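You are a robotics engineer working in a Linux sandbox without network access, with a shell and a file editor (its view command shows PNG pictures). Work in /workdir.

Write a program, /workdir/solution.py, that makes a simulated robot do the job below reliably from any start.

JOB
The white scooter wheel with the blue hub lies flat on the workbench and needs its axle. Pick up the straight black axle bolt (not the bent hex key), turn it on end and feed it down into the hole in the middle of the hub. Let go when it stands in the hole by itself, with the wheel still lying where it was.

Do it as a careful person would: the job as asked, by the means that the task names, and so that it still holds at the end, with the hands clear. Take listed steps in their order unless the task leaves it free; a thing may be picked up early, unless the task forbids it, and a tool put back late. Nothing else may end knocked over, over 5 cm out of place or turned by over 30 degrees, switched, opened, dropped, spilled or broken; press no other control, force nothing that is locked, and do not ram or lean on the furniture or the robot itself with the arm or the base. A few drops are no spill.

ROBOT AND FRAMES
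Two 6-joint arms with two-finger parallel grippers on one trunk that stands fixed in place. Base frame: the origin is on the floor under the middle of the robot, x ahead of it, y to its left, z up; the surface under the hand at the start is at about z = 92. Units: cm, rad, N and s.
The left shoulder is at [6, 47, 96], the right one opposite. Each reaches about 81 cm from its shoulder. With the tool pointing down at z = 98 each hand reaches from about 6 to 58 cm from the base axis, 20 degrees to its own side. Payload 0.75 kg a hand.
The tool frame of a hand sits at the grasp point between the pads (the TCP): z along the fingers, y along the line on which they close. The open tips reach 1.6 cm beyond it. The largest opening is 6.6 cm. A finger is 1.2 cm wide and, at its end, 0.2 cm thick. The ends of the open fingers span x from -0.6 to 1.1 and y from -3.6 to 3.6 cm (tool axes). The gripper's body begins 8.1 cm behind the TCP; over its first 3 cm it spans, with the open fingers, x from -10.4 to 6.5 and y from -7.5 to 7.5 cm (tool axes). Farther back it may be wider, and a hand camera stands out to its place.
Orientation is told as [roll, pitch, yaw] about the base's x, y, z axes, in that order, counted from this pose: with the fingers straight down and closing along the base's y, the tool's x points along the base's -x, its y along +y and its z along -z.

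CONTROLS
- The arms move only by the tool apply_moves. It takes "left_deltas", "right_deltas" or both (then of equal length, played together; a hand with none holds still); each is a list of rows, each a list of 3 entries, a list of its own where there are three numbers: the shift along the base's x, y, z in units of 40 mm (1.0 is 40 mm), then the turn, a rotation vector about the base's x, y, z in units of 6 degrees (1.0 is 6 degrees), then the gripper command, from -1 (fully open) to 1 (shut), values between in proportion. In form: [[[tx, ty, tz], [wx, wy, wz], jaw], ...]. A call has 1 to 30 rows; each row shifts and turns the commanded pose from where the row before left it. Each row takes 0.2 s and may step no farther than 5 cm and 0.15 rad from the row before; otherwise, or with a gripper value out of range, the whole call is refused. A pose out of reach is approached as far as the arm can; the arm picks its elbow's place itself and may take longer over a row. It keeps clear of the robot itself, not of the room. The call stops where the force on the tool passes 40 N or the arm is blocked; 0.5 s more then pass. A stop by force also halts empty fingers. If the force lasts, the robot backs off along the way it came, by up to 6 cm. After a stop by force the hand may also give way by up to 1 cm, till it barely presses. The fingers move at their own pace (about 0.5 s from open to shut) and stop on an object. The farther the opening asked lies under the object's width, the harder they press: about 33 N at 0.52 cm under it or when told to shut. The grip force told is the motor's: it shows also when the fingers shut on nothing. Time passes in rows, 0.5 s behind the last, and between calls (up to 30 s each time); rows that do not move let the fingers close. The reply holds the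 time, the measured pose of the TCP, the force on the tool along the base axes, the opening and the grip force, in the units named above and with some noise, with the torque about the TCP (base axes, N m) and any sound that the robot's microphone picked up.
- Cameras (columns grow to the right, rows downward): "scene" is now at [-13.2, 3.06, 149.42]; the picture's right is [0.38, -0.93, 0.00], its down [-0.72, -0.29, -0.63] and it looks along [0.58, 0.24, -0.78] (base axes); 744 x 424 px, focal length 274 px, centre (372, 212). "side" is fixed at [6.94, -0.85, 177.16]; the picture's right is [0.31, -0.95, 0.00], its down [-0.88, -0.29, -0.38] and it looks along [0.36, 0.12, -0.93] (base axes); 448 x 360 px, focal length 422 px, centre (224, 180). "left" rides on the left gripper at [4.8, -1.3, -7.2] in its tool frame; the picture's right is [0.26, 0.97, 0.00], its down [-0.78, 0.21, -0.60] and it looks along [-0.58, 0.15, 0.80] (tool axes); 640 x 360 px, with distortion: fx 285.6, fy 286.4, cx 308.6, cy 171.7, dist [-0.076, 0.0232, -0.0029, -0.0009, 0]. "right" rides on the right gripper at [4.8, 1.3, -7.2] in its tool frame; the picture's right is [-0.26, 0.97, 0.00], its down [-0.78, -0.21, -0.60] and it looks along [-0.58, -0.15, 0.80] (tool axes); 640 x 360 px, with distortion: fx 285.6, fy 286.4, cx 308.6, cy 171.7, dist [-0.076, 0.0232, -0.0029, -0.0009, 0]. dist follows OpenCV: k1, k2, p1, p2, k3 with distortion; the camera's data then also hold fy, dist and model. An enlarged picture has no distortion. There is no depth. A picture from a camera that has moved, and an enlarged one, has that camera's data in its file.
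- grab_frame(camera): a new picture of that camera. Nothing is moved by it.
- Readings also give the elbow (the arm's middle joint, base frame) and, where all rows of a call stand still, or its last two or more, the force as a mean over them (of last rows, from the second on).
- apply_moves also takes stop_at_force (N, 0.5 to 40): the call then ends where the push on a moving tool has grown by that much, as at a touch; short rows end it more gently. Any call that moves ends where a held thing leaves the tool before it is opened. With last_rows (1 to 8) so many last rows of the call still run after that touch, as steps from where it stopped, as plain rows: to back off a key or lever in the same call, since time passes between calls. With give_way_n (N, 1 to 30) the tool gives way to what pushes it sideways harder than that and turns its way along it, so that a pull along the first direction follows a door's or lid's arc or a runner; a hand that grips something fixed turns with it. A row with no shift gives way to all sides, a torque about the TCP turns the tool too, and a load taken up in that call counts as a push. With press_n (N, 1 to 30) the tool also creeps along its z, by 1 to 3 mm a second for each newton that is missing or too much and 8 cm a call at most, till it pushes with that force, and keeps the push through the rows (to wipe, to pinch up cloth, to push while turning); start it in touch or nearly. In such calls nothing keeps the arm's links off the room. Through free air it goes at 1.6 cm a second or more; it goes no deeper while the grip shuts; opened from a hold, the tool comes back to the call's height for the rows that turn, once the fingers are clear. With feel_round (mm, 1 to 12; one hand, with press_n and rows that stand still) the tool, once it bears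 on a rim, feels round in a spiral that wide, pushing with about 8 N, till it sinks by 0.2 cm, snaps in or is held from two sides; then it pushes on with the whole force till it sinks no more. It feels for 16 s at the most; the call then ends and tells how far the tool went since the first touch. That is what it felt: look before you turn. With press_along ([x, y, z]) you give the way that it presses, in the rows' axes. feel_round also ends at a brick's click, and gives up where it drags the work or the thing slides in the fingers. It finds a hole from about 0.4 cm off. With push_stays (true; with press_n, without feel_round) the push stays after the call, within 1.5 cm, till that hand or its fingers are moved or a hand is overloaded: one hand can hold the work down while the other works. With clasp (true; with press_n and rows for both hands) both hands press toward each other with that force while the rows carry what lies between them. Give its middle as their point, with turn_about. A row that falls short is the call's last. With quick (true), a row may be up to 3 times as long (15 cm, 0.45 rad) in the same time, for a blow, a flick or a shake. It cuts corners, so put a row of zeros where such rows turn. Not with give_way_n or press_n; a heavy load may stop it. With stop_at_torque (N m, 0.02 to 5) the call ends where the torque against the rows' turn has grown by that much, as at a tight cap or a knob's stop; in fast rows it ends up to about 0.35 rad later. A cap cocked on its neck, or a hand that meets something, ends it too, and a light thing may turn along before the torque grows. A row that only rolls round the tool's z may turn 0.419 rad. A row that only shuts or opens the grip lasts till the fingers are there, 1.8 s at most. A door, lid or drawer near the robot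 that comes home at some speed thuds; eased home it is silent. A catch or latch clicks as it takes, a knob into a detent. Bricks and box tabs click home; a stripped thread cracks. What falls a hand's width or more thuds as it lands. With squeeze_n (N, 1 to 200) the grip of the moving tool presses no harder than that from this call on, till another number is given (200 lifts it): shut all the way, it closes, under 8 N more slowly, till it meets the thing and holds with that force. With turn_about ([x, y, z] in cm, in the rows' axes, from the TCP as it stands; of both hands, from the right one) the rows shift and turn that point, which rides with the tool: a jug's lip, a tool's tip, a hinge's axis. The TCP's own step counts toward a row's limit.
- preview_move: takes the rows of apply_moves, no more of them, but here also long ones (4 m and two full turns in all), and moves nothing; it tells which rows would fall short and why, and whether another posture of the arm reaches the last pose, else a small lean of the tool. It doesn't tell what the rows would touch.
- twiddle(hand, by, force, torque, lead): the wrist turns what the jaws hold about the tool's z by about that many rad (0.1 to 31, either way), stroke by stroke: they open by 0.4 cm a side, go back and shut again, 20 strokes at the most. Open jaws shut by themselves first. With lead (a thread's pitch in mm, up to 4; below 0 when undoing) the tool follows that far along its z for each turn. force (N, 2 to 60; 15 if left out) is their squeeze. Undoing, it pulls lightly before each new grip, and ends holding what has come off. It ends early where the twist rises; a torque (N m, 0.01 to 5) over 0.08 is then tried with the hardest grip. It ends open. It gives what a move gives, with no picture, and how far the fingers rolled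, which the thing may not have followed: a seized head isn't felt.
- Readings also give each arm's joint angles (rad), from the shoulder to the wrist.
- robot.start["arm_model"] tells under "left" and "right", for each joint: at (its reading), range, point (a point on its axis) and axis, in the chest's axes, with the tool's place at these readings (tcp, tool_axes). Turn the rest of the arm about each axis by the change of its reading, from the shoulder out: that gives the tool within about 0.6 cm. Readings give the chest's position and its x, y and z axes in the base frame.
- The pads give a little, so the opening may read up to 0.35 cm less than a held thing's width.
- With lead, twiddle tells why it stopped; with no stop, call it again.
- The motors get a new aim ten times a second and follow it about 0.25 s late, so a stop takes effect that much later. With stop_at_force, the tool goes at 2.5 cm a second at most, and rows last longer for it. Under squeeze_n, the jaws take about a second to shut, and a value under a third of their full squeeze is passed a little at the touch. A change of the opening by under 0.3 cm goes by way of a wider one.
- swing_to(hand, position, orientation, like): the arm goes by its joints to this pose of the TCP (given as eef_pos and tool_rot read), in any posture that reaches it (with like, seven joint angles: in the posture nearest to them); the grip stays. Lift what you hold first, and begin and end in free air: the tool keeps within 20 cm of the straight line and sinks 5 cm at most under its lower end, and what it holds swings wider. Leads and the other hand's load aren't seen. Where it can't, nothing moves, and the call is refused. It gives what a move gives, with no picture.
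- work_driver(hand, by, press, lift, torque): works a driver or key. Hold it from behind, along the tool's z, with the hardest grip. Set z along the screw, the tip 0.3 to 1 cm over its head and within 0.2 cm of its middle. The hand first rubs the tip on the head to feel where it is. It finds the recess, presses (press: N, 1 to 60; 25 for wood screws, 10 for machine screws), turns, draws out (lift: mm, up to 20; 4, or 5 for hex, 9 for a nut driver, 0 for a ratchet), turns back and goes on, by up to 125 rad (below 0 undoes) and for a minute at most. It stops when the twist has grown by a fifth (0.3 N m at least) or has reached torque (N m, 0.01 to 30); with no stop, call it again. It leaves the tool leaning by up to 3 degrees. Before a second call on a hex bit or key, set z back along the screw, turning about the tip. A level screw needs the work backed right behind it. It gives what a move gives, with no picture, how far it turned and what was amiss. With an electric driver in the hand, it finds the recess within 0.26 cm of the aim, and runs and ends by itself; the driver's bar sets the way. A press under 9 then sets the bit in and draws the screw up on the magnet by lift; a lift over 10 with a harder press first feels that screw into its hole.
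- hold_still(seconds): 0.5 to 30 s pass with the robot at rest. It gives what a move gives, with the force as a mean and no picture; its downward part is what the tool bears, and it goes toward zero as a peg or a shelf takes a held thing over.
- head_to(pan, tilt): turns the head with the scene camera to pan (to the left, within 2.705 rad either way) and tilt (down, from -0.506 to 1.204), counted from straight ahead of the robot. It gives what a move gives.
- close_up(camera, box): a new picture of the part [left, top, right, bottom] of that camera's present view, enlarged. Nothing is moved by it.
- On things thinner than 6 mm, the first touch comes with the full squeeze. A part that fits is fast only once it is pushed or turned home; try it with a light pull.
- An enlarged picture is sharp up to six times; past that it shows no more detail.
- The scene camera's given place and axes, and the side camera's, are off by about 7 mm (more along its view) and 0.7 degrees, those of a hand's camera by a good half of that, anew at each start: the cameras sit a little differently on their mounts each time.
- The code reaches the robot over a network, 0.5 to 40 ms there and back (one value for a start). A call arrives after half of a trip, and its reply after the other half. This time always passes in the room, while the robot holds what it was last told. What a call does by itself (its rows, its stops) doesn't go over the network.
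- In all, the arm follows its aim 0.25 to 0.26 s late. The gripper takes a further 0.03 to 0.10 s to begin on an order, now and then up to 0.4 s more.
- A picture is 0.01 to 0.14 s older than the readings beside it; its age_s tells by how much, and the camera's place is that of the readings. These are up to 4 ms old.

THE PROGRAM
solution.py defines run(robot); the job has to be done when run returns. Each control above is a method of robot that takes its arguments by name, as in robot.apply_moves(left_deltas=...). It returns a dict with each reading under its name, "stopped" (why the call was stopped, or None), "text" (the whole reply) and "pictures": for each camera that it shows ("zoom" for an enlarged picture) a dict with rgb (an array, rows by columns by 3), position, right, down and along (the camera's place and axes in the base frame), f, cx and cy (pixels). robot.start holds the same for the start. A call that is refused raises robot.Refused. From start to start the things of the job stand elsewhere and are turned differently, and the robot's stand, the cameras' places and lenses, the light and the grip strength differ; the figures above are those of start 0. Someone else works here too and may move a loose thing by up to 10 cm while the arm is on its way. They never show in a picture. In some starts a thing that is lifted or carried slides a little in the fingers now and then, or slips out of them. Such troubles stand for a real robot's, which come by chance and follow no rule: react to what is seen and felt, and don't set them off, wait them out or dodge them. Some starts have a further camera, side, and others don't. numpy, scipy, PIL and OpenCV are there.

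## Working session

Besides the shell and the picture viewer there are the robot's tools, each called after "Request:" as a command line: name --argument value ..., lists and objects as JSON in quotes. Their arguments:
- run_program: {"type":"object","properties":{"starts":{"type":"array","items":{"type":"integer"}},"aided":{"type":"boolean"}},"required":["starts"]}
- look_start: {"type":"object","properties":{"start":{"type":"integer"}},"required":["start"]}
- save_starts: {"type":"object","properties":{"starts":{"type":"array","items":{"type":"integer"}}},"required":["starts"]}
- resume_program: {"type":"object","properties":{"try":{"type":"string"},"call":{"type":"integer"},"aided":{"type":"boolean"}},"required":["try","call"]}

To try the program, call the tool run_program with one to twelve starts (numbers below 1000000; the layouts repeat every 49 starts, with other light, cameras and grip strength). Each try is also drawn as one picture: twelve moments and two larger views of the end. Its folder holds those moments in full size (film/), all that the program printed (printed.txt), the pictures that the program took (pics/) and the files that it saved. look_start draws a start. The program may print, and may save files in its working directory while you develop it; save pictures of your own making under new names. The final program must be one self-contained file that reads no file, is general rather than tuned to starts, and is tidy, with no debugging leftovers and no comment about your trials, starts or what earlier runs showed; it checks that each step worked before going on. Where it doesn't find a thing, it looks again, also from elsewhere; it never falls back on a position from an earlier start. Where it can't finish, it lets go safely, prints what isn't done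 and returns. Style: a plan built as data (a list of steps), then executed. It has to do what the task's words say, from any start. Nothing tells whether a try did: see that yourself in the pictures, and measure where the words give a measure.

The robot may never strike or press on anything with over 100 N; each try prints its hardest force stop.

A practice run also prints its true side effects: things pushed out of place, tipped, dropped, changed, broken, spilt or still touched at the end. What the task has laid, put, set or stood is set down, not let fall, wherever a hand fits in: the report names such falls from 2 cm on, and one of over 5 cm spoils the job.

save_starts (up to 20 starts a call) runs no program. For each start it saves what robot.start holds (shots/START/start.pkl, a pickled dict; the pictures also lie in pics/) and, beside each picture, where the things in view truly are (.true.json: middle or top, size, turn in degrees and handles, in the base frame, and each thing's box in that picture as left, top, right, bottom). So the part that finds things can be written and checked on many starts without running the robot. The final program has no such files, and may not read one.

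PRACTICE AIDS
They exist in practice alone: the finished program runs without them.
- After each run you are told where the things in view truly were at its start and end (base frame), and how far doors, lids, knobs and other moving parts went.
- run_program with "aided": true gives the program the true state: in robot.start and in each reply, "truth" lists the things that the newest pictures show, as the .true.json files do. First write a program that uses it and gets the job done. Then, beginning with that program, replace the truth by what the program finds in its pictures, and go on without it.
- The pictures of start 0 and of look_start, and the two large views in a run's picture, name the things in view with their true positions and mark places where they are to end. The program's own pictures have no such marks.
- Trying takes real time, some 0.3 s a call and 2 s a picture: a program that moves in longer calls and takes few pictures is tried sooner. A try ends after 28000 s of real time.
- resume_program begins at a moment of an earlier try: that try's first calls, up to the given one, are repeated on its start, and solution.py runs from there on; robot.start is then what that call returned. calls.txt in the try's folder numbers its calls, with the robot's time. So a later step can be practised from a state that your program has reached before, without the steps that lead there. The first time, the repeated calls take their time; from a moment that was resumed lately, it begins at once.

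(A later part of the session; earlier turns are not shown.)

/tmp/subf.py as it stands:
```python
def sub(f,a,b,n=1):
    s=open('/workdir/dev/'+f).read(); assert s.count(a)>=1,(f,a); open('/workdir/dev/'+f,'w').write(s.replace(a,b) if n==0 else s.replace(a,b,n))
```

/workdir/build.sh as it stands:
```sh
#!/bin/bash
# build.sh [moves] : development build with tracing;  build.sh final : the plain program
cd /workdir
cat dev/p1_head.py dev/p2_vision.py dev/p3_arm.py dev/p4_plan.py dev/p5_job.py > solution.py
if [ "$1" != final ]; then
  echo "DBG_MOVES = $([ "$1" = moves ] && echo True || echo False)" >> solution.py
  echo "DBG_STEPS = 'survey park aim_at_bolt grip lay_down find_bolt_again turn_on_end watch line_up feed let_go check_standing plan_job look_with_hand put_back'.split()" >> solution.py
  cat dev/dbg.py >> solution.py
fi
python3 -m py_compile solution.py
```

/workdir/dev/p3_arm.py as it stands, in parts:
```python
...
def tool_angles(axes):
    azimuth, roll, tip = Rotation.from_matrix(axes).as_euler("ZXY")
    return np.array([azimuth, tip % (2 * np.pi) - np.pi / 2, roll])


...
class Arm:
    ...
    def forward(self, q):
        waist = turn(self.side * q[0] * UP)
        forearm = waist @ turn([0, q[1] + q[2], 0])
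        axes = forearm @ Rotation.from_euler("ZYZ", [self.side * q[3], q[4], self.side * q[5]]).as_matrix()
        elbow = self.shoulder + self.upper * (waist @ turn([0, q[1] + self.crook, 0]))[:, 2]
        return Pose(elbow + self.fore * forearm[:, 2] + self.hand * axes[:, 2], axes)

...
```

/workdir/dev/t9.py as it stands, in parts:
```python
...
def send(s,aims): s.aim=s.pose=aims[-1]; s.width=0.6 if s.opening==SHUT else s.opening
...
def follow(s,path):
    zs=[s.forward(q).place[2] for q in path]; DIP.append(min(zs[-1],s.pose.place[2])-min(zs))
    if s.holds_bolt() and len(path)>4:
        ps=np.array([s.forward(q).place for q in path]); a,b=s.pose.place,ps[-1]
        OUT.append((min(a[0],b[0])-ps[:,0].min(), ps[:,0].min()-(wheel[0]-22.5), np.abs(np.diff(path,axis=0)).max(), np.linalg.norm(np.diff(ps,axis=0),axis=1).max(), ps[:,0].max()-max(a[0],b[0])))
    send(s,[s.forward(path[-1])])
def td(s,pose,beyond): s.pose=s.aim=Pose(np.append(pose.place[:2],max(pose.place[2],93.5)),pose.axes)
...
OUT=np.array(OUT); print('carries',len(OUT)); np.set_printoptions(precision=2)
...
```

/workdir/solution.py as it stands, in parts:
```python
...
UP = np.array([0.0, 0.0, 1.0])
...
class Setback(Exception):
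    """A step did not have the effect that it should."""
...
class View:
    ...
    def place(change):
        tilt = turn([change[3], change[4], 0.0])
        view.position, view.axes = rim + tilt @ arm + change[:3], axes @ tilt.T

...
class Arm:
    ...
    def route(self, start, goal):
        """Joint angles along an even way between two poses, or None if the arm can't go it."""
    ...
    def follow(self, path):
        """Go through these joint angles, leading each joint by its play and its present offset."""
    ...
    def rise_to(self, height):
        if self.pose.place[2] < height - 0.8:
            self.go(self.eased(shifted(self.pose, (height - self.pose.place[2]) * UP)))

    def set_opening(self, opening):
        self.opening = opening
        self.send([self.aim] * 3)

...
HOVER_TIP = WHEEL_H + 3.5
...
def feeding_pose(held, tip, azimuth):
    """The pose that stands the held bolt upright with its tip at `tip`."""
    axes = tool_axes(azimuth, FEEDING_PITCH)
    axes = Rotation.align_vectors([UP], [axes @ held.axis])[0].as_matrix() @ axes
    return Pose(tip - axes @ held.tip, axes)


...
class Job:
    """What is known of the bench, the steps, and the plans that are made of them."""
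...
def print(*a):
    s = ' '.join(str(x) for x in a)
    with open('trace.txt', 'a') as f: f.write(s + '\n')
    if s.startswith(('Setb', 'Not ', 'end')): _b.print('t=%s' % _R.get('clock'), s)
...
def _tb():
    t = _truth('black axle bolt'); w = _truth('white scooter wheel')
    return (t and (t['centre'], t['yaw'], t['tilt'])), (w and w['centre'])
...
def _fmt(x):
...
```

```bash
cd /workdir; cat > /tmp/pc.py <<'EOF'
import sys; sys.path.insert(0,'/tmp')
from subf import sub
sub('t9.py', """    send(s,[s.forward(path[-1])])""", """        if os.environ.get('B') and OUT[-1][0]>2.0:
            sys.stdout.write('BULGE %s %s %s from %s %s to %s %s minx %.1f edge %.1f\\n'%(s.name,traceback.extract_stack()[-4].name,len(path),a,np.degrees(tool_angles(s.pose.axes)),b,np.degrees(tool_angles(s.forward(path[-1]).axes)),ps[:,0].min(),OUT[-1][1]))
    send(s,[s.forward(path[-1])])""")
EOF
python3 /tmp/pc.py; (B=1 python3 dev/t9.py 1 60 > /tmp/o1.txt &  B=1 FAR=1 python3 dev/t9.py 2 40 > /tmp/o2.txt; wait); cat /tmp/o1.txt /tmp/o2.txt
```

```text
BULGE right lay_down 53 from [49.6 -6.  99. ] [-101.  116.    0.] to [38.   2.6 98.8] [-160.  116.    0.] minx 35.7 edge 7.8
BULGE right turn_on_end 23 from [ 38.5   1.9 103.1] [-150.8  116.    -0. ] to [ 48.8   6.5 103.1] [82. 26.  0.] minx 35.7 edge 9.3
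BULGE left turn_on_end 26 from [ 43.6   4.2 103.1] [ 69.9 116.   -0. ] to [ 56.2   2.5 103.1] [-78.7  26.    0. ] minx 41.4 edge 7.5
BULGE left put_back 26 from [ 56.2   2.5 103.1] [-78.7  26.    0. ] to [ 43.7   4.1 103. ] [ 69.9 116.    0. ] minx 41.4 edge 7.5
BULGE left turn_on_end 26 from [ 43.6   4.2 103.1] [ 69.9 116.   -0. ] to [ 56.2   2.5 103.1] [-78.7  26.    0. ] minx 41.4 edge 7.5
BULGE left turn_on_end 32 from [ 41.7  -1.2 103.1] [100. 116.   0.] to [ 56.2   2.5 103.1] [-78.7  26.    0. ] minx 39.5 edge 5.6
BULGE right turn_on_end 26 from [ 50.7 -13.  103.1] [-77. 116.   0.] to [ 56.1   0.7 103.1] [71.3 26.   0. ] minx 46.4 edge 12.5
BULGE right put_back 26 from [ 56.1   0.7 103.1] [71.3 26.   0. ] to [ 50.7 -13.  103. ] [-77. 116.   0.] minx 46.5 edge 12.5
BULGE right turn_on_end 26 from [ 50.7 -13.  103.1] [-77. 116.   0.] to [ 56.1   0.7 103.1] [71.3 26.   0. ] minx 46.4 edge 12.5
Counter({'Done': 60, 'flat': 3, 'skew': 1, 'setb': 0}) [0. 0. 0. 0. 0. 0. 0. 0.]
carries 125
bulge to front [-1.22 -0.86 -0.5   0.    0.36  2.26  4.29]
edge distance [ 1.74  3.7   6.97  8.98 12.49 18.11 22.38]
joint step [0.04 0.09 0.15 0.19 0.33 0.43 0.47]
tcp step [0.2  0.42 0.9  1.52 1.7  2.33 2.43]
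bulge back [-2.25 -1.16 -0.35  0.    0.    0.    0.  ]
BULGE left turn_on_end 33 from [ 46.1  -0.3 103.1] [120.5 116.    0. ] to [ 49.5  21.5 103.1] [-66.6  26.    0. ] minx 43.0 edge 15.6
BULGE left turn_on_end 31 from [ 46.4   1.8 103.1] [100. 116.   0.] to [ 52.6  12.9 103.1] [-74.5  26.    0. ] minx 42.9 edge 12.5
BULGE left put_back 31 from [ 52.6  12.9 103.1] [-74.5  26.    0. ] to [ 46.4   1.7 103. ] [100. 116.  -0.] minx 42.9 edge 12.6
BULGE left turn_on_end 31 from [ 46.4   1.8 103.1] [100. 116.  -0.] to [ 52.6  12.9 103.1] [-74.5  26.    0. ] minx 42.9 edge 12.5
BULGE left turn_on_end 31 from [ 40.8  -2.3 103.1] [100. 116.  -0.] to [ 49.8   9.6 103.1] [-77.1  26.    0. ] minx 38.8 edge 11.3
BULGE left turn_on_end 29 from [ 48.1   5.5 103.1] [ 94.8 116.    0. ] to [ 50.1  21.7 103.1] [-66.5  26.    0. ] minx 45.4 edge 17.4
BULGE left put_back 29 from [ 50.1  21.7 103.1] [-66.5  26.    0. ] to [ 48.1   5.5 103. ] [ 94.8 116.   -0. ] minx 45.4 edge 17.4
BULGE left turn_on_end 29 from [ 48.1   5.5 103.1] [ 94.8 116.   -0. ] to [ 50.1  21.7 103.1] [-66.5  26.    0. ] minx 45.4 edge 17.4
BULGE left turn_on_end 27 from [ 45.8   4.6 103.1] [ 80. 116.   0.] to [ 50.2  18.3 103.1] [-69.5  26.    0. ] minx 43.5 edge 15.5
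BULGE left turn_on_end 28 from [ 43.1   1.5 103.1] [ 80. 116.   0.] to [ 56.2   2.5 103.1] [-78.7  26.   -0. ] minx 40.5 edge 6.6
BULGE right turn_on_end 16 from [ 52.1 -17.  103.1] [164.1 116.   -0. ] to [ 54.    1.7 103.1] [77.3 26.   0. ] minx 46.5 edge 14.9
BULGE right put_back 16 from [ 54.    1.7 103.1] [77.3 26.   0. ] to [ 52.1 -17.  103. ] [164.1 116.   -0. ] minx 46.6 edge 14.9
BULGE right turn_on_end 16 from [ 52.1 -17.  103.1] [164.1 116.   -0. ] to [ 54.    1.7 103.1] [77.3 26.   0. ] minx 46.5 edge 14.9
BULGE left turn_on_end 28 from [ 42.3   0.7 103.1] [ 80. 116.  -0.] to [ 56.2   2.5 103.1] [-78.7  26.    0. ] minx 39.9 edge 6.0
BULGE left put_back 28 from [ 56.2   2.5 103.1] [-78.7  26.    0. ] to [ 42.3   0.6 103. ] [ 80. 116.   0.] minx 40.0 edge 6.1
BULGE left turn_on_end 28 from [ 42.3   0.7 103.1] [ 80. 116.  -0.] to [ 56.2   2.5 103.1] [-78.7  26.    0. ] minx 39.9 edge 6.0
21 [63.  -4.7] -74 wheel [51.2  6.9] [('r', 180, 42, 0, -40), ('r', 180, 42, 0, -40), ('r', 180, 42, -10, -40), ('l', 0, 116, 0, 0)] {'the right arm has no way to its': 2} Done 7s
BULGE left turn_on_end 28 from [ 41.1  -0.5 103.1] [ 80. 116.   0.] to [ 51.    7.9 103.1] [-78.8  26.    0. ] minx 39.0 edge 10.3
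BULGE right turn_on_end 20 from [ 48.6  -9.2 103.1] [-174.4  116.     0. ] to [ 50.6   6.7 103.1] [71.9 26.   0. ] minx 42.1 edge 13.7
BULGE right put_back 20 from [ 50.6   6.7 103.1] [71.9 26.   0. ] to [ 48.6  -9.2 103. ] [-174.4  116.     0. ] minx 42.1 edge 13.7
BULGE right turn_on_end 20 from [ 48.6  -9.2 103.1] [-174.4  116.     0. ] to [ 50.6   6.7 103.1] [71.9 26.   0. ] minx 42.1 edge 13.7
Counter({'Done': 40, 'flat': 14, 'skew': 10, 'setb': 1}) [0. 0. 0. 0. 0. 0. 0. 0.]
carries 96
bulge to front [-0.93 -0.7  -0.1   0.    1.47  5.51  6.58]
edge distance [ 3.91  6.02  9.44 11.32 15.05 19.87 21.88]
joint step [0.04 0.09 0.16 0.19 0.27 0.41 0.48]
tcp step [0.28 0.76 1.13 1.52 1.9  2.38 2.6 ]
bulge back [-2.29 -2.11 -0.81  0.    0.    0.    0.  ]
```

```bash
cd /workdir; cat > dev/drop.py <<'EOF'

# ======== practice only: lose the bolt once near the wheel, to exercise the recovery
_toe = Job.turn_on_end
_dropped = []
def _drop(self, arm, azimuth):
    if _dropped: return _toe(self, arm, azimuth)
    _dropped.append(1)
    goal = feeding_pose(self.held, self.wheel + HOVER_TIP * UP, azimuth)
    arm.rise_to(goal.place[2])
    path = arm.route(arm.pose, goal)
    d = np.array([np.linalg.norm((arm.forward(q).place - self.wheel)[:2]) for q in path])
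    want = np.random.default_rng(int(1e4 * abs(self.wheel[1] + self.bolt.tip[0]))).uniform(0.5, 7.0)
    n = int(np.argmin(np.abs(d - want))) + 1
    arm.follow(path[:n])
    print('DROP at', n, len(path), d[n - 1], _fmt(arm.pose))
    arm.set_opening(1.5); arm.set_opening(1.5)
    self.robot.grab_frame(camera='scene')
    print('DROPPED', _tb())
    raise Setback('practice drop')
Job.turn_on_end = _drop
EOF
./build.sh moves; cat dev/drop.py >> solution.py; echo "ATTEMPTS = 3" >> solution.py; python3 -m py_compile solution.py
```

```text
(no output)
```

Request:
run_program --starts '[103,104,105,106,108,109,110,111,112,113,114,116]' --aided true

```text
start 103: the program ran to its end; ended at 121 s after 100 calls; force stops 0; side effects: none; picture: runs/018_start103/film.png
truly, at the start (base frame, cm): black axle bolt middle [42.6, -4.4, 92.6], turned 33.0 degrees; white scooter wheel middle [50.0, 12.0, 93.2], turned -90.0 degrees; 5 mm hex key middle [57.0, 2.0, 92.2], turned -80.0 degrees; sanding block middle [60.0, -13.0, 93.5], turned -5.0 degrees; sponge middle [56.0, -27.0, 93.6]; red wheel bearing middle [56.5, 35.3, 92.3], turned -90.0 degrees
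truly, at the end (base frame, cm): black axle bolt middle [49.9, 11.9, 95.4], turned -104.0 degrees; white scooter wheel middle [50.0, 12.0, 93.2], turned -90.0 degrees; parts scale tare button middle [55.4, 50.5, 93.9], slid to -0.0 (shut 0.0, open 0.2); red wheel bearing middle [56.5, 38.9, 92.3], turned -90.0 degrees; red wheel bearing middle [56.5, 42.5, 92.3], turned -90.0 degrees; red wheel bearing middle [56.5, 35.3, 92.3], turned -90.0 degrees; sponge middle [56.0, -27.0, 93.6]; heat gun switch middle [62.6, -50.2, 97.2], slid to -0.0 (shut 0.0, open 1.4)
truly, parts that move: parts scale tare button slides from 0 (shut) to 2 (open) mm: -0 at the start, -0 to -0 on the way, -0 at the end; heat gun switch slides from 0 (shut) to 14 (open) mm: -0 at the start, -0 to -0 on the way, -0 at the end; roller drum turns from 0 (shut) to 360 (open) degrees: -0.2 at the start, -0.2 to -0.2 on the way, -0.2 at the end
t=43.8 Setback: practice drop.
t=121.2 end 100 121.2 (([49.9, 11.9, 95.4], -104.0, 88), [50.0, 12.0, 93.2])

start 104: the program ran to its end; ended at 92 s after 78 calls; force stops 1, the hardest at 40 N; side effects: none; picture: runs/018_start104/film.png
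truly, at the start (base frame, cm): black axle bolt middle [40.6, -26.1, 92.6], turned -59.0 degrees; white scooter wheel middle [50.0, -3.0, 93.2], turned -90.0 degrees; ultrasonic bath power button middle [53.7, 55.5, 94.6], slid to -0.0 (shut 0.0, open 0.2); ultrasonic bath timer knob middle [53.1, 61.6, 95.2], turned to 0.0 degrees (shut 0.0, open 270.0); parts scale tare button middle [55.4, 35.5, 93.9], slid to -0.0 (shut 0.0, open 0.2); bath lid middle [62.7, 65.0, 111.6], turned -90.0 degrees; parts scale middle [64.0, 41.0, 92.9], turned -90.0 degrees; ultrasonic bath middle [62.7, 65.0, 101.0], turned -90.0 degrees; red wheel bearing middle [56.5, 27.5, 92.3], turned -90.0 degrees; red wheel bearing middle [56.5, 23.9, 92.3], turned -90.0 degrees; 5 mm hex key middle [57.0, -13.0, 92.2], turned -80.0 degrees; red wheel bearing middle [56.5, 20.3, 92.3], turned -90.0 degrees; sanding block middle [60.0, -28.0, 93.5], turned -5.0 degrees; sponge middle [56.0, -42.0, 93.6]
truly, at the end (base frame, cm): black axle bolt middle [50.0, -4.9, 94.8], turned -160.0 degrees; white scooter wheel middle [50.0, -3.0, 93.2], turned -90.0 degrees; parts scale tare button middle [55.4, 35.5, 93.9], slid to -0.0 (shut 0.0, open 0.2); sponge middle [56.0, -42.0, 93.6]; ultrasonic bath power button middle [53.7, 55.5, 94.6], slid to -0.0 (shut 0.0, open 0.2); ultrasonic bath timer knob middle [53.1, 61.6, 95.2], turned to 0.0 degrees (shut 0.0, open 270.0); red wheel bearing middle [56.5, 27.5, 92.3], turned -90.0 degrees; red wheel bearing middle [56.5, 23.9, 92.3], turned -90.0 degrees; sanding block middle [60.0, -28.0, 93.5], turned -5.0 degrees; red wheel bearing middle [56.5, 20.3, 92.3], turned -90.0 degrees
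truly, parts that move: ultrasonic bath power button slides from 0 (shut) to 2 (open) mm: -0 at the start, -0 to -0 on the way, -0 at the end; ultrasonic bath timer knob turns from 0 (shut) to 270 (open) degrees: 0 at the start, 0 to 0 on the way, 0 at the end; parts scale tare button slides from 0 (shut) to 2 (open) mm: -0 at the start, -0 to -0 on the way, -0 at the end; roller drum turns from 0 (shut) to 360 (open) degrees: -0.2 at the start, -0.2 to -0.2 on the way, -0.2 at the end; cleaner spray trigger turns from 0 (shut) to 20 (open) degrees: -0 at the start, -0 to -0 on the way, -0 at the end; heat gun fan turns from 0 (shut) to 360 (open) degrees: -0 at the start, -0 to -0 on the way, -0 at the end
t=15.8 Setback: the bolt is not where it was.
t=52.5 Setback: practice drop.
t=85.5 Setback: the right arm's move ended early: stopped in row 1 (right hand): the force on the tool passed its limit at 40 N (the readings are from after the stop); the commanded pose is now the measured one.
t=92.1 Not done: the bolt has not been stood in the hub.
t=92.1 end 78 92.1 (([50.0, -4.9, 94.8], -160.0, 80), [50.0, -3.0, 93.2])

start 105: the program ran to its end; ended at 182 s after 148 calls; force stops 0; side effects: none; picture: runs/018_start105/film.png
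truly, at the start (base frame, cm): black axle bolt middle [40.4, 2.4, 92.6], turned -19.0 degrees; white scooter wheel middle [55.0, 12.0, 93.2], turned -90.0 degrees; 5 mm hex key middle [62.0, 2.0, 92.2], turned -80.0 degrees; red wheel bearing middle [61.5, 35.3, 92.3], turned -90.0 degrees; sanding block middle [65.0, -13.0, 93.5], turned -5.0 degrees; red wheel bearing middle [61.5, 38.9, 92.3], turned -90.0 degrees; sponge middle [61.0, -27.0, 93.6]
truly, at the end (base frame, cm): black axle bolt middle [54.8, 12.2, 95.4], turned -155.0 degrees; white scooter wheel middle [55.0, 12.0, 93.2], turned -90.0 degrees; parts scale tare button middle [60.4, 50.5, 93.9], slid to -0.0 (shut 0.0, open 0.2); red wheel bearing middle [61.5, 38.9, 92.3], turned -90.0 degrees; red wheel bearing middle [61.5, 42.5, 92.3], turned -90.0 degrees; red wheel bearing middle [61.5, 35.3, 92.3], turned -90.0 degrees; sponge middle [61.0, -27.0, 93.6]
truly, parts that move: parts scale tare button slides from 0 (shut) to 2 (open) mm: -0 at the start, -0 to -0 on the way, -0 at the end; roller drum turns from 0 (shut) to 360 (open) degrees: -0.2 at the start, -0.2 to -0.2 on the way, -0.2 at the end
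t=31.1 Setback: the bolt is not between the fingers.
t=76.4 Setback: practice drop.
t=182.0 end 148 182.0 (([54.8, 12.2, 95.4], -155.0, 88), [55.0, 12.0, 93.2])

start 106: the program ran to its end; ended at 95 s after 71 calls; force stops 0; side effects: none; picture: runs/018_start106/film.png
truly, at the start (base frame, cm): black axle bolt middle [31.8, 1.3, 92.6], turned 166.0 degrees; white scooter wheel middle [50.0, 12.0, 93.2], turned -90.0 degrees; heat gun switch middle [62.6, -50.2, 97.2], slid to -0.0 (shut 0.0, open 1.4); 5 mm hex key middle [57.0, 2.0, 92.2], turned -80.0 degrees; sponge middle [56.0, -27.0, 93.6]; heat gun middle [63.8, -43.5, 95.1], turned -90.0 degrees; red wheel bearing middle [56.5, 35.3, 92.3], turned -90.0 degrees
truly, at the end (base frame, cm): black axle bolt middle [47.0, 8.7, 94.8], turned -131.0 degrees; white scooter wheel middle [50.0, 12.0, 93.2], turned -90.0 degrees; parts scale tare button middle [55.4, 50.5, 93.9], slid to -0.0 (shut 0.0, open 0.2); red wheel bearing middle [56.5, 38.9, 92.3], turned -90.0 degrees; red wheel bearing middle [56.5, 42.5, 92.3], turned -90.0 degrees; red wheel bearing middle [56.5, 35.3, 92.3], turned -90.0 degrees; sponge middle [56.0, -27.0, 93.6]; heat gun switch middle [62.6, -50.2, 97.2], slid to -0.0 (shut 0.0, open 1.4)
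truly, parts that move: heat gun switch slides from 0 (shut) to 14 (open) mm: -0 at the start, -0 to -0 on the way, -0 at the end; parts scale tare button slides from 0 (shut) to 2 (open) mm: -0 at the start, -0 to -0 on the way, -0 at the end; roller drum turns from 0 (shut) to 360 (open) degrees: -0.2 at the start, -0.2 to -0.2 on the way, -0.2 at the end
t=16.8 Setback: the bolt is not where it was.
t=55.6 Setback: practice drop.
t=89.5 Setback: the bolt is not where it was.
t=95.4 Not done: the bolt has not been stood in the hub.
t=95.4 end 71 95.4 (([47.0, 8.7, 94.8], -131.0, 30), [50.0, 12.0, 93.2])

start 108: the program ran to its end; ended at 200 s after 171 calls; force stops 0; side effects: none; picture: runs/018_start108/film.png
truly, at the start (base frame, cm): black axle bolt middle [47.7, -9.4, 92.6], turned -88.0 degrees; white scooter wheel middle [50.0, 7.0, 93.2], turned -90.0 degrees; 5 mm hex key middle [57.0, -3.0, 92.2], turned -80.0 degrees; sanding block middle [60.0, -18.0, 93.5], turned -5.0 degrees; sponge middle [56.0, -32.0, 93.6]; red wheel bearing middle [56.5, 30.3, 92.3], turned -90.0 degrees; red wheel bearing middle [56.5, 33.9, 92.3], turned -90.0 degrees
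truly, at the end (base frame, cm): black axle bolt middle [49.9, 7.0, 95.4], turned 67.0 degrees; white scooter wheel middle [50.0, 7.0, 93.2], turned -90.0 degrees; parts scale tare button middle [55.4, 45.5, 93.9], slid to -0.0 (shut 0.0, open 0.2); sponge middle [56.0, -32.0, 93.6]; red wheel bearing middle [56.5, 37.5, 92.3], turned -90.0 degrees; red wheel bearing middle [56.5, 33.9, 92.3], turned -90.0 degrees; red wheel bearing middle [56.5, 30.3, 92.3], turned -90.0 degrees; ultrasonic bath power button middle [53.7, 65.5, 94.6], slid to -0.0 (shut 0.0, open 0.2); heat gun switch middle [62.6, -55.2, 97.2], slid to -0.0 (shut 0.0, open 1.4)
truly, parts that move: parts scale tare button slides from 0 (shut) to 2 (open) mm: -0 at the start, -0 to -0 on the way, -0 at the end; heat gun switch slides from 0 (shut) to 14 (open) mm: -0 at the start, -0 to -0 on the way, -0 at the end; roller drum turns from 0 (shut) to 360 (open) degrees: -0.2 at the start, -0.2 to -0.2 on the way, -0.2 at the end; ultrasonic bath power button slides from 0 (shut) to 2 (open) mm: -0 at the start, -0 to -0 on the way, -0 at the end
t=79.2 Setback: practice drop.
t=199.6 end 171 199.6 (([49.9, 7.0, 95.4], 67.0, 88), [50.0, 7.0, 93.2])

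start 109: the program ran to its end; ended at 184 s after 164 calls; force stops 0; side effects: none; picture: runs/018_start109/film.png
truly, at the start (base frame, cm): black axle bolt middle [46.2, -29.8, 92.6], turned 61.0 degrees; white scooter wheel middle [50.0, -3.0, 93.2], turned -90.0 degrees; ultrasonic bath power button middle [53.7, 55.5, 94.6], slid to -0.0 (shut 0.0, open 0.2); ultrasonic bath timer knob middle [53.1, 61.6, 95.2], turned to 0.0 degrees (shut 0.0, open 270.0); parts scale tare button middle [55.4, 35.5, 93.9], slid to -0.0 (shut 0.0, open 0.2); bath lid middle [62.7, 65.0, 111.6], turned -90.0 degrees; sponge middle [56.0, -42.0, 93.6]; red wheel bearing middle [56.5, 27.5, 92.3], turned -90.0 degrees; ultrasonic bath middle [62.7, 65.0, 101.0], turned -90.0 degrees; sanding block middle [60.0, -28.0, 93.5], turned -5.0 degrees; parts scale middle [64.0, 41.0, 92.9], turned -90.0 degrees; 5 mm hex key middle [57.0, -13.0, 92.2], turned -80.0 degrees; red wheel bearing middle [56.5, 23.9, 92.3], turned -90.0 degrees; red wheel bearing middle [56.5, 20.3, 92.3], turned -90.0 degrees
truly, at the end (base frame, cm): black axle bolt middle [49.8, -3.1, 95.4], turned 154.0 degrees; white scooter wheel middle [50.0, -3.0, 93.2], turned -90.0 degrees; parts scale tare button middle [55.4, 35.5, 93.9], slid to -0.0 (shut 0.0, open 0.2); sponge middle [56.0, -42.0, 93.6]; ultrasonic bath power button middle [53.7, 55.5, 94.6], slid to -0.0 (shut 0.0, open 0.2); ultrasonic bath timer knob middle [53.1, 61.6, 95.2], turned to 0.0 degrees (shut 0.0, open 270.0); red wheel bearing middle [56.5, 27.5, 92.3], turned -90.0 degrees; red wheel bearing middle [56.5, 23.9, 92.3], turned -90.0 degrees; sanding block middle [60.0, -28.0, 93.5], turned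 -5.0 degrees; red wheel bearing middle [56.5, 20.3, 92.3], turned -90.0 degrees; bath lid middle [62.7, 65.0, 111.6], turned -90.0 degrees
truly, parts that move: ultrasonic bath power button slides from 0 (shut) to 2 (open) mm: -0 at the start, -0 to -0 on the way, -0 at the end; ultrasonic bath timer knob turns from 0 (shut) to 270 (open) degrees: 0 at the start, 0 to 0 on the way, 0 at the end; parts scale tare button slides from 0 (shut) to 2 (open) mm: -0 at the start, -0 to -0 on the way, -0 at the end; roller drum turns from 0 (shut) to 360 (open) degrees: -0.2 at the start, -0.2 to -0.2 on the way, -0.2 at the end
t=39.0 Setback: practice drop.
t=183.9 end 164 183.9 (([49.8, -3.1, 95.4], 154.0, 88), [50.0, -3.0, 93.2])

start 110: the program ran to its end; ended at 107 s after 90 calls; force stops 0; side effects: none; picture: runs/018_start110/film.png
truly, at the start (base frame, cm): black axle bolt middle [31.8, -9.7, 92.6], turned 177.0 degrees; white scooter wheel middle [50.0, 7.0, 93.2], turned -90.0 degrees; 5 mm hex key middle [57.0, -3.0, 92.2], turned -80.0 degrees; sanding block middle [60.0, -18.0, 93.5], turned -5.0 degrees; sponge middle [56.0, -32.0, 93.6]; red wheel bearing middle [56.5, 30.3, 92.3], turned -90.0 degrees; red wheel bearing middle [56.5, 33.9, 92.3], turned -90.0 degrees
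truly, at the end (base frame, cm): black axle bolt middle [53.1, 12.4, 92.5], turned 146.0 degrees; white scooter wheel middle [50.0, 7.0, 93.2], turned -90.0 degrees; parts scale tare button middle [55.4, 45.5, 93.9], slid to -0.0 (shut 0.0, open 0.2); sponge middle [56.0, -32.0, 93.6]; red wheel bearing middle [56.5, 37.5, 92.3], turned -90.0 degrees; red wheel bearing middle [56.5, 33.9, 92.3], turned -90.0 degrees; red wheel bearing middle [56.5, 30.3, 92.3], turned -90.0 degrees; heat gun switch middle [62.6, -55.2, 97.2], slid to -0.0 (shut 0.0, open 1.4)
truly, parts that move: parts scale tare button slides from 0 (shut) to 2 (open) mm: -0 at the start, -0 to -0 on the way, -0 at the end; heat gun switch slides from 0 (shut) to 14 (open) mm: -0 at the start, -0 to -0 on the way, -0 at the end; roller drum turns from 0 (shut) to 360 (open) degrees: -0.2 at the start, -0.2 to -0.2 on the way, -0.2 at the end; ultrasonic bath power button slides from 0 (shut) to 2 (open) mm: -0 at the start, -0 to -0 on the way, -0 at the end; cleaner spray trigger turns from 0 (shut) to 20 (open) degrees: -0 at the start, -0 to -0 on the way, -0 at the end
t=32.6 Setback: practice drop.
t=76.1 Setback: the bolt does not stand in the hub.
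t=101.6 Setback: the bolt is not where it was.
t=106.8 Not done: the bolt has not been stood in the hub.
t=106.8 end 90 106.8 (([53.1, 12.4, 92.5], 146.0, 90), [50.0, 7.0, 93.2])

start 111: the program ran to its end; ended at 138 s after 121 calls; force stops 0; side effects: none; picture: runs/018_start111/film.png
truly, at the start (base frame, cm): black axle bolt middle [39.6, 0.0, 92.6], turned -140.0 degrees; white scooter wheel middle [50.0, 17.0, 93.2], turned -90.0 degrees; heat gun switch middle [62.6, -45.2, 97.2], slid to -0.0 (shut 0.0, open 1.4); 5 mm hex key middle [57.0, 7.0, 92.2], turned -80.0 degrees; red wheel bearing middle [56.5, 40.3, 92.3], turned -90.0 degrees; heat gun middle [63.8, -38.5, 95.1], turned -90.0 degrees; sponge middle [56.0, -22.0, 93.6]; red wheel bearing middle [56.5, 43.9, 92.3], turned -90.0 degrees; heat gun cord middle [64.6, -62.2, 93.0]
truly, at the end (base frame, cm): black axle bolt middle [50.5, 13.9, 94.7], turned 160.0 degrees; white scooter wheel middle [50.0, 17.0, 93.2], turned -90.0 degrees; red wheel bearing middle [56.5, 40.3, 92.3], turned -90.0 degrees; red wheel bearing middle [56.5, 43.9, 92.3], turned -90.0 degrees; red wheel bearing middle [56.5, 47.5, 92.3], turned -90.0 degrees; parts scale tare button middle [55.4, 55.5, 93.9], slid to -0.0 (shut 0.0, open 0.2); sponge middle [56.0, -22.0, 93.6]; heat gun switch middle [62.6, -45.2, 97.2], slid to -0.0 (shut 0.0, open 1.4)
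truly, parts that move: heat gun switch slides from 0 (shut) to 14 (open) mm: -0 at the start, -0 to -0 on the way, -0 at the end; parts scale tare button slides from 0 (shut) to 2 (open) mm: -0 at the start, -0 to -0 on the way, -0 at the end; roller drum turns from 0 (shut) to 360 (open) degrees: -0.2 at the start, -0.2 to -0.2 on the way, -0.2 at the end
t=72.3 Setback: practice drop.
t=101.1 Setback: the bolt is not where it was.
t=132.8 Setback: the bolt is not where it was.
t=138.0 Not done: the bolt has not been stood in the hub.
t=138.0 end 121 138.0 (([50.5, 13.9, 94.7], 160.0, 29), [50.0, 17.0, 93.2])

start 112: the program ran to its end; ended at 138 s after 113 calls; force stops 0; side effects: none; picture: runs/018_start112/film.png
truly, at the start (base frame, cm): black axle bolt middle [48.3, -28.0, 92.6], turned -139.0 degrees; white scooter wheel middle [50.0, -3.0, 93.2], turned -90.0 degrees; sponge middle [56.0, -42.0, 93.6]; ultrasonic bath power button middle [53.7, 55.5, 94.6], slid to -0.0 (shut 0.0, open 0.2); sanding block middle [60.0, -28.0, 93.5], turned -5.0 degrees; ultrasonic bath timer knob middle [53.1, 61.6, 95.2], turned to 0.0 degrees (shut 0.0, open 270.0); 5 mm hex key middle [57.0, -13.0, 92.2], turned -80.0 degrees; parts scale tare button middle [55.4, 35.5, 93.9], slid to -0.0 (shut 0.0, open 0.2); bath lid middle [62.7, 65.0, 111.6], turned -90.0 degrees; red wheel bearing middle [56.5, 27.5, 92.3], turned -90.0 degrees; ultrasonic bath middle [62.7, 65.0, 101.0], turned -90.0 degrees; parts scale middle [64.0, 41.0, 92.9], turned -90.0 degrees; red wheel bearing middle [56.5, 23.9, 92.3], turned -90.0 degrees; red wheel bearing middle [56.5, 20.3, 92.3], turned -90.0 degrees
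truly, at the end (base frame, cm): black axle bolt middle [48.4, -6.8, 94.7], turned 77.0 degrees; white scooter wheel middle [50.0, -3.0, 93.2], turned -90.0 degrees; parts scale tare button middle [55.4, 35.5, 93.9], slid to -0.0 (shut 0.0, open 0.2); sponge middle [56.0, -42.0, 93.6]; ultrasonic bath power button middle [53.7, 55.5, 94.6], slid to -0.0 (shut 0.0, open 0.2); ultrasonic bath timer knob middle [53.1, 61.6, 95.2], turned to 0.0 degrees (shut 0.0, open 270.0); red wheel bearing middle [56.5, 27.5, 92.3], turned -90.0 degrees; red wheel bearing middle [56.5, 23.9, 92.3], turned -90.0 degrees; sanding block middle [60.0, -28.0, 93.5], turned -5.0 degrees; red wheel bearing middle [56.5, 20.3, 92.3], turned -90.0 degrees
truly, parts that move: ultrasonic bath power button slides from 0 (shut) to 2 (open) mm: -0 at the start, -0 to -0 on the way, -0 at the end; ultrasonic bath timer knob turns from 0 (shut) to 270 (open) degrees: 0 at the start, 0 to 0 on the way, 0 at the end; parts scale tare button slides from 0 (shut) to 2 (open) mm: -0 at the start, -0 to -0 on the way, -0 at the end; heat gun switch slides from 0 (shut) to 14 (open) mm: -0 at the start, -0 to -0 on the way, -0 at the end; roller drum turns from 0 (shut) to 360 (open) degrees: -0.2 at the start, -0.2 to -0.2 on the way, -0.2 at the end
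t=11.0 Setback: the bolt is not where it was.
t=91.0 Setback: practice drop.
t=132.4 Setback: the bolt does not stand in the hub.
t=138.2 Not done: the bolt has not been stood in the hub.
t=138.2 end 113 138.2 (([48.4, -6.8, 94.7], 77.0, 150), [50.0, -3.0, 93.2])

start 113: the program ran to its end; ended at 187 s after 170 calls; force stops 0; side effects: none; picture: runs/018_start113/film.png
truly, at the start (base frame, cm): black axle bolt middle [47.6, -19.6, 92.6], turned 167.0 degrees; white scooter wheel middle [50.0, -3.0, 93.2], turned -90.0 degrees; 5 mm hex key middle [57.0, -13.0, 92.2], turned -80.0 degrees; red wheel bearing middle [56.5, 20.3, 92.3], turned -90.0 degrees; sanding block middle [60.0, -28.0, 93.5], turned -5.0 degrees; red wheel bearing middle [56.5, 23.9, 92.3], turned -90.0 degrees; sponge middle [56.0, -42.0, 93.6]; red wheel bearing middle [56.5, 27.5, 92.3], turned -90.0 degrees
truly, at the end (base frame, cm): black axle bolt middle [50.1, -3.1, 95.4], turned -60.0 degrees; white scooter wheel middle [50.0, -3.0, 93.2], turned -90.0 degrees; parts scale tare button middle [55.4, 35.5, 93.9], slid to -0.0 (shut 0.0, open 0.2); sponge middle [56.0, -42.0, 93.6]; ultrasonic bath power button middle [53.7, 55.5, 94.6], slid to -0.0 (shut 0.0, open 0.2); ultrasonic bath timer knob middle [53.1, 61.6, 95.2], turned to 0.0 degrees (shut 0.0, open 270.0); red wheel bearing middle [56.5, 27.5, 92.3], turned -90.0 degrees; red wheel bearing middle [56.5, 23.9, 92.3], turned -90.0 degrees; sanding block middle [60.0, -28.0, 93.5], turned -5.0 degrees; red wheel bearing middle [56.5, 20.3, 92.3], turned -90.0 degrees; bath lid middle [62.7, 65.0, 111.6], turned -90.0 degrees
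truly, parts that move: ultrasonic bath timer knob turns from 0 (shut) to 270 (open) degrees: 0 at the start, 0 to 0 on the way, 0 at the end; parts scale tare button slides from 0 (shut) to 2 (open) mm: -0 at the start, -0 to -0 on the way, -0 at the end; roller drum turns from 0 (shut) to 360 (open) degrees: -0.2 at the start, -0.2 to -0.2 on the way, -0.2 at the end; ultrasonic bath power button slides from 0 (shut) to 2 (open) mm: -0 at the start, -0 to -0 on the way, -0 at the end
t=81.0 Setback: practice drop.
t=186.8 end 170 186.8 (([50.1, -3.1, 95.4], -60.0, 88), [50.0, -3.0, 93.2])

start 114: the program ran to its end; ended at 63 s after 48 calls; force stops 2, the hardest at 40 N; side effects: axle was dragged, not carried; picture: runs/018_start114/film.png
truly, at the start (base frame, cm): black axle bolt middle [39.4, 8.1, 92.6], turned -149.0 degrees; white scooter wheel middle [50.0, 7.0, 93.2], turned -90.0 degrees; red wheel bearing middle [56.5, 30.3, 92.3], turned -90.0 degrees; 5 mm hex key middle [57.0, -3.0, 92.2], turned -80.0 degrees; red wheel bearing middle [56.5, 33.9, 92.3], turned -90.0 degrees; red wheel bearing middle [56.5, 37.5, 92.3], turned -90.0 degrees; sanding block middle [60.0, -18.0, 93.5], turned -5.0 degrees; sponge middle [56.0, -32.0, 93.6]; parts scale tare button middle [55.4, 45.5, 93.9], slid to -0.0 (shut 0.0, open 0.2)
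truly, at the end (base frame, cm): black axle bolt middle [37.1, 2.5, 92.5], turned -152.0 degrees; white scooter wheel middle [50.0, 7.0, 93.2], turned -90.0 degrees; parts scale tare button middle [55.4, 45.5, 93.9], slid to -0.0 (shut 0.0, open 0.2); sponge middle [56.0, -32.0, 93.6]; red wheel bearing middle [56.5, 37.5, 92.3], turned -90.0 degrees; red wheel bearing middle [56.5, 33.9, 92.3], turned -90.0 degrees; red wheel bearing middle [56.5, 30.3, 92.3], turned -90.0 degrees; heat gun switch middle [62.6, -55.2, 97.2], slid to -0.0 (shut 0.0, open 1.4)
truly, parts that move: parts scale tare button slides from 0 (shut) to 2 (open) mm: -0 at the start, -0 to -0 on the way, -0 at the end; heat gun switch slides from 0 (shut) to 14 (open) mm: -0 at the start, -0 to -0 on the way, -0 at the end
t=13.7 Setback: the bolt is not where it was.
t=36.1 Setback: the left arm's move ended early: stopped in row 1 (left hand): the force on the tool passed its limit at 40 N (the readings are from after the stop); the commanded pose is now the measured one.
t=56.9 Setback: the left arm's move ended early: stopped in row 1 (left hand): the force on the tool passed its limit at 40 N (the readings are from after the stop); the commanded pose is now the measured one.
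t=62.5 Not done: the bolt has not been stood in the hub.
t=62.5 end 48 62.5 (([37.1, 2.5, 92.5], -152.0, 30), [50.0, 7.0, 93.2])

start 116: the program ran to its end; ended at 190 s after 165 calls; force stops 0; side effects: none; picture: runs/018_start116/film.png
truly, at the start (base frame, cm): black axle bolt middle [42.7, -2.2, 92.6], turned -177.0 degrees; white scooter wheel middle [55.0, 12.0, 93.2], turned -90.0 degrees; 5 mm hex key middle [62.0, 2.0, 92.2], turned -80.0 degrees; sanding block middle [65.0, -13.0, 93.5], turned -5.0 degrees; red wheel bearing middle [61.5, 35.3, 92.3], turned -90.0 degrees; sponge middle [61.0, -27.0, 93.6]; red wheel bearing middle [61.5, 38.9, 92.3], turned -90.0 degrees
truly, at the end (base frame, cm): black axle bolt middle [55.0, 12.0, 95.4], turned 75.0 degrees; white scooter wheel middle [55.0, 12.0, 93.2], turned -90.0 degrees; parts scale tare button middle [60.4, 50.5, 93.9], slid to -0.0 (shut 0.0, open 0.2); red wheel bearing middle [61.5, 38.9, 92.3], turned -90.0 degrees; red wheel bearing middle [61.5, 42.5, 92.3], turned -90.0 degrees; red wheel bearing middle [61.5, 35.3, 92.3], turned -90.0 degrees; sponge middle [61.0, -27.0, 93.6]
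truly, parts that move: parts scale tare button slides from 0 (shut) to 2 (open) mm: -0 at the start, -0 to -0 on the way, -0 at the end; roller drum turns from 0 (shut) to 360 (open) degrees: -0.2 at the start, -0.2 to -0.2 on the way, -0.2 at the end
t=80.2 Setback: practice drop.
t=190.2 end 165 190.2 (([55.0, 12.0, 95.4], 75.0, 88), [55.0, 12.0, 93.2])
```

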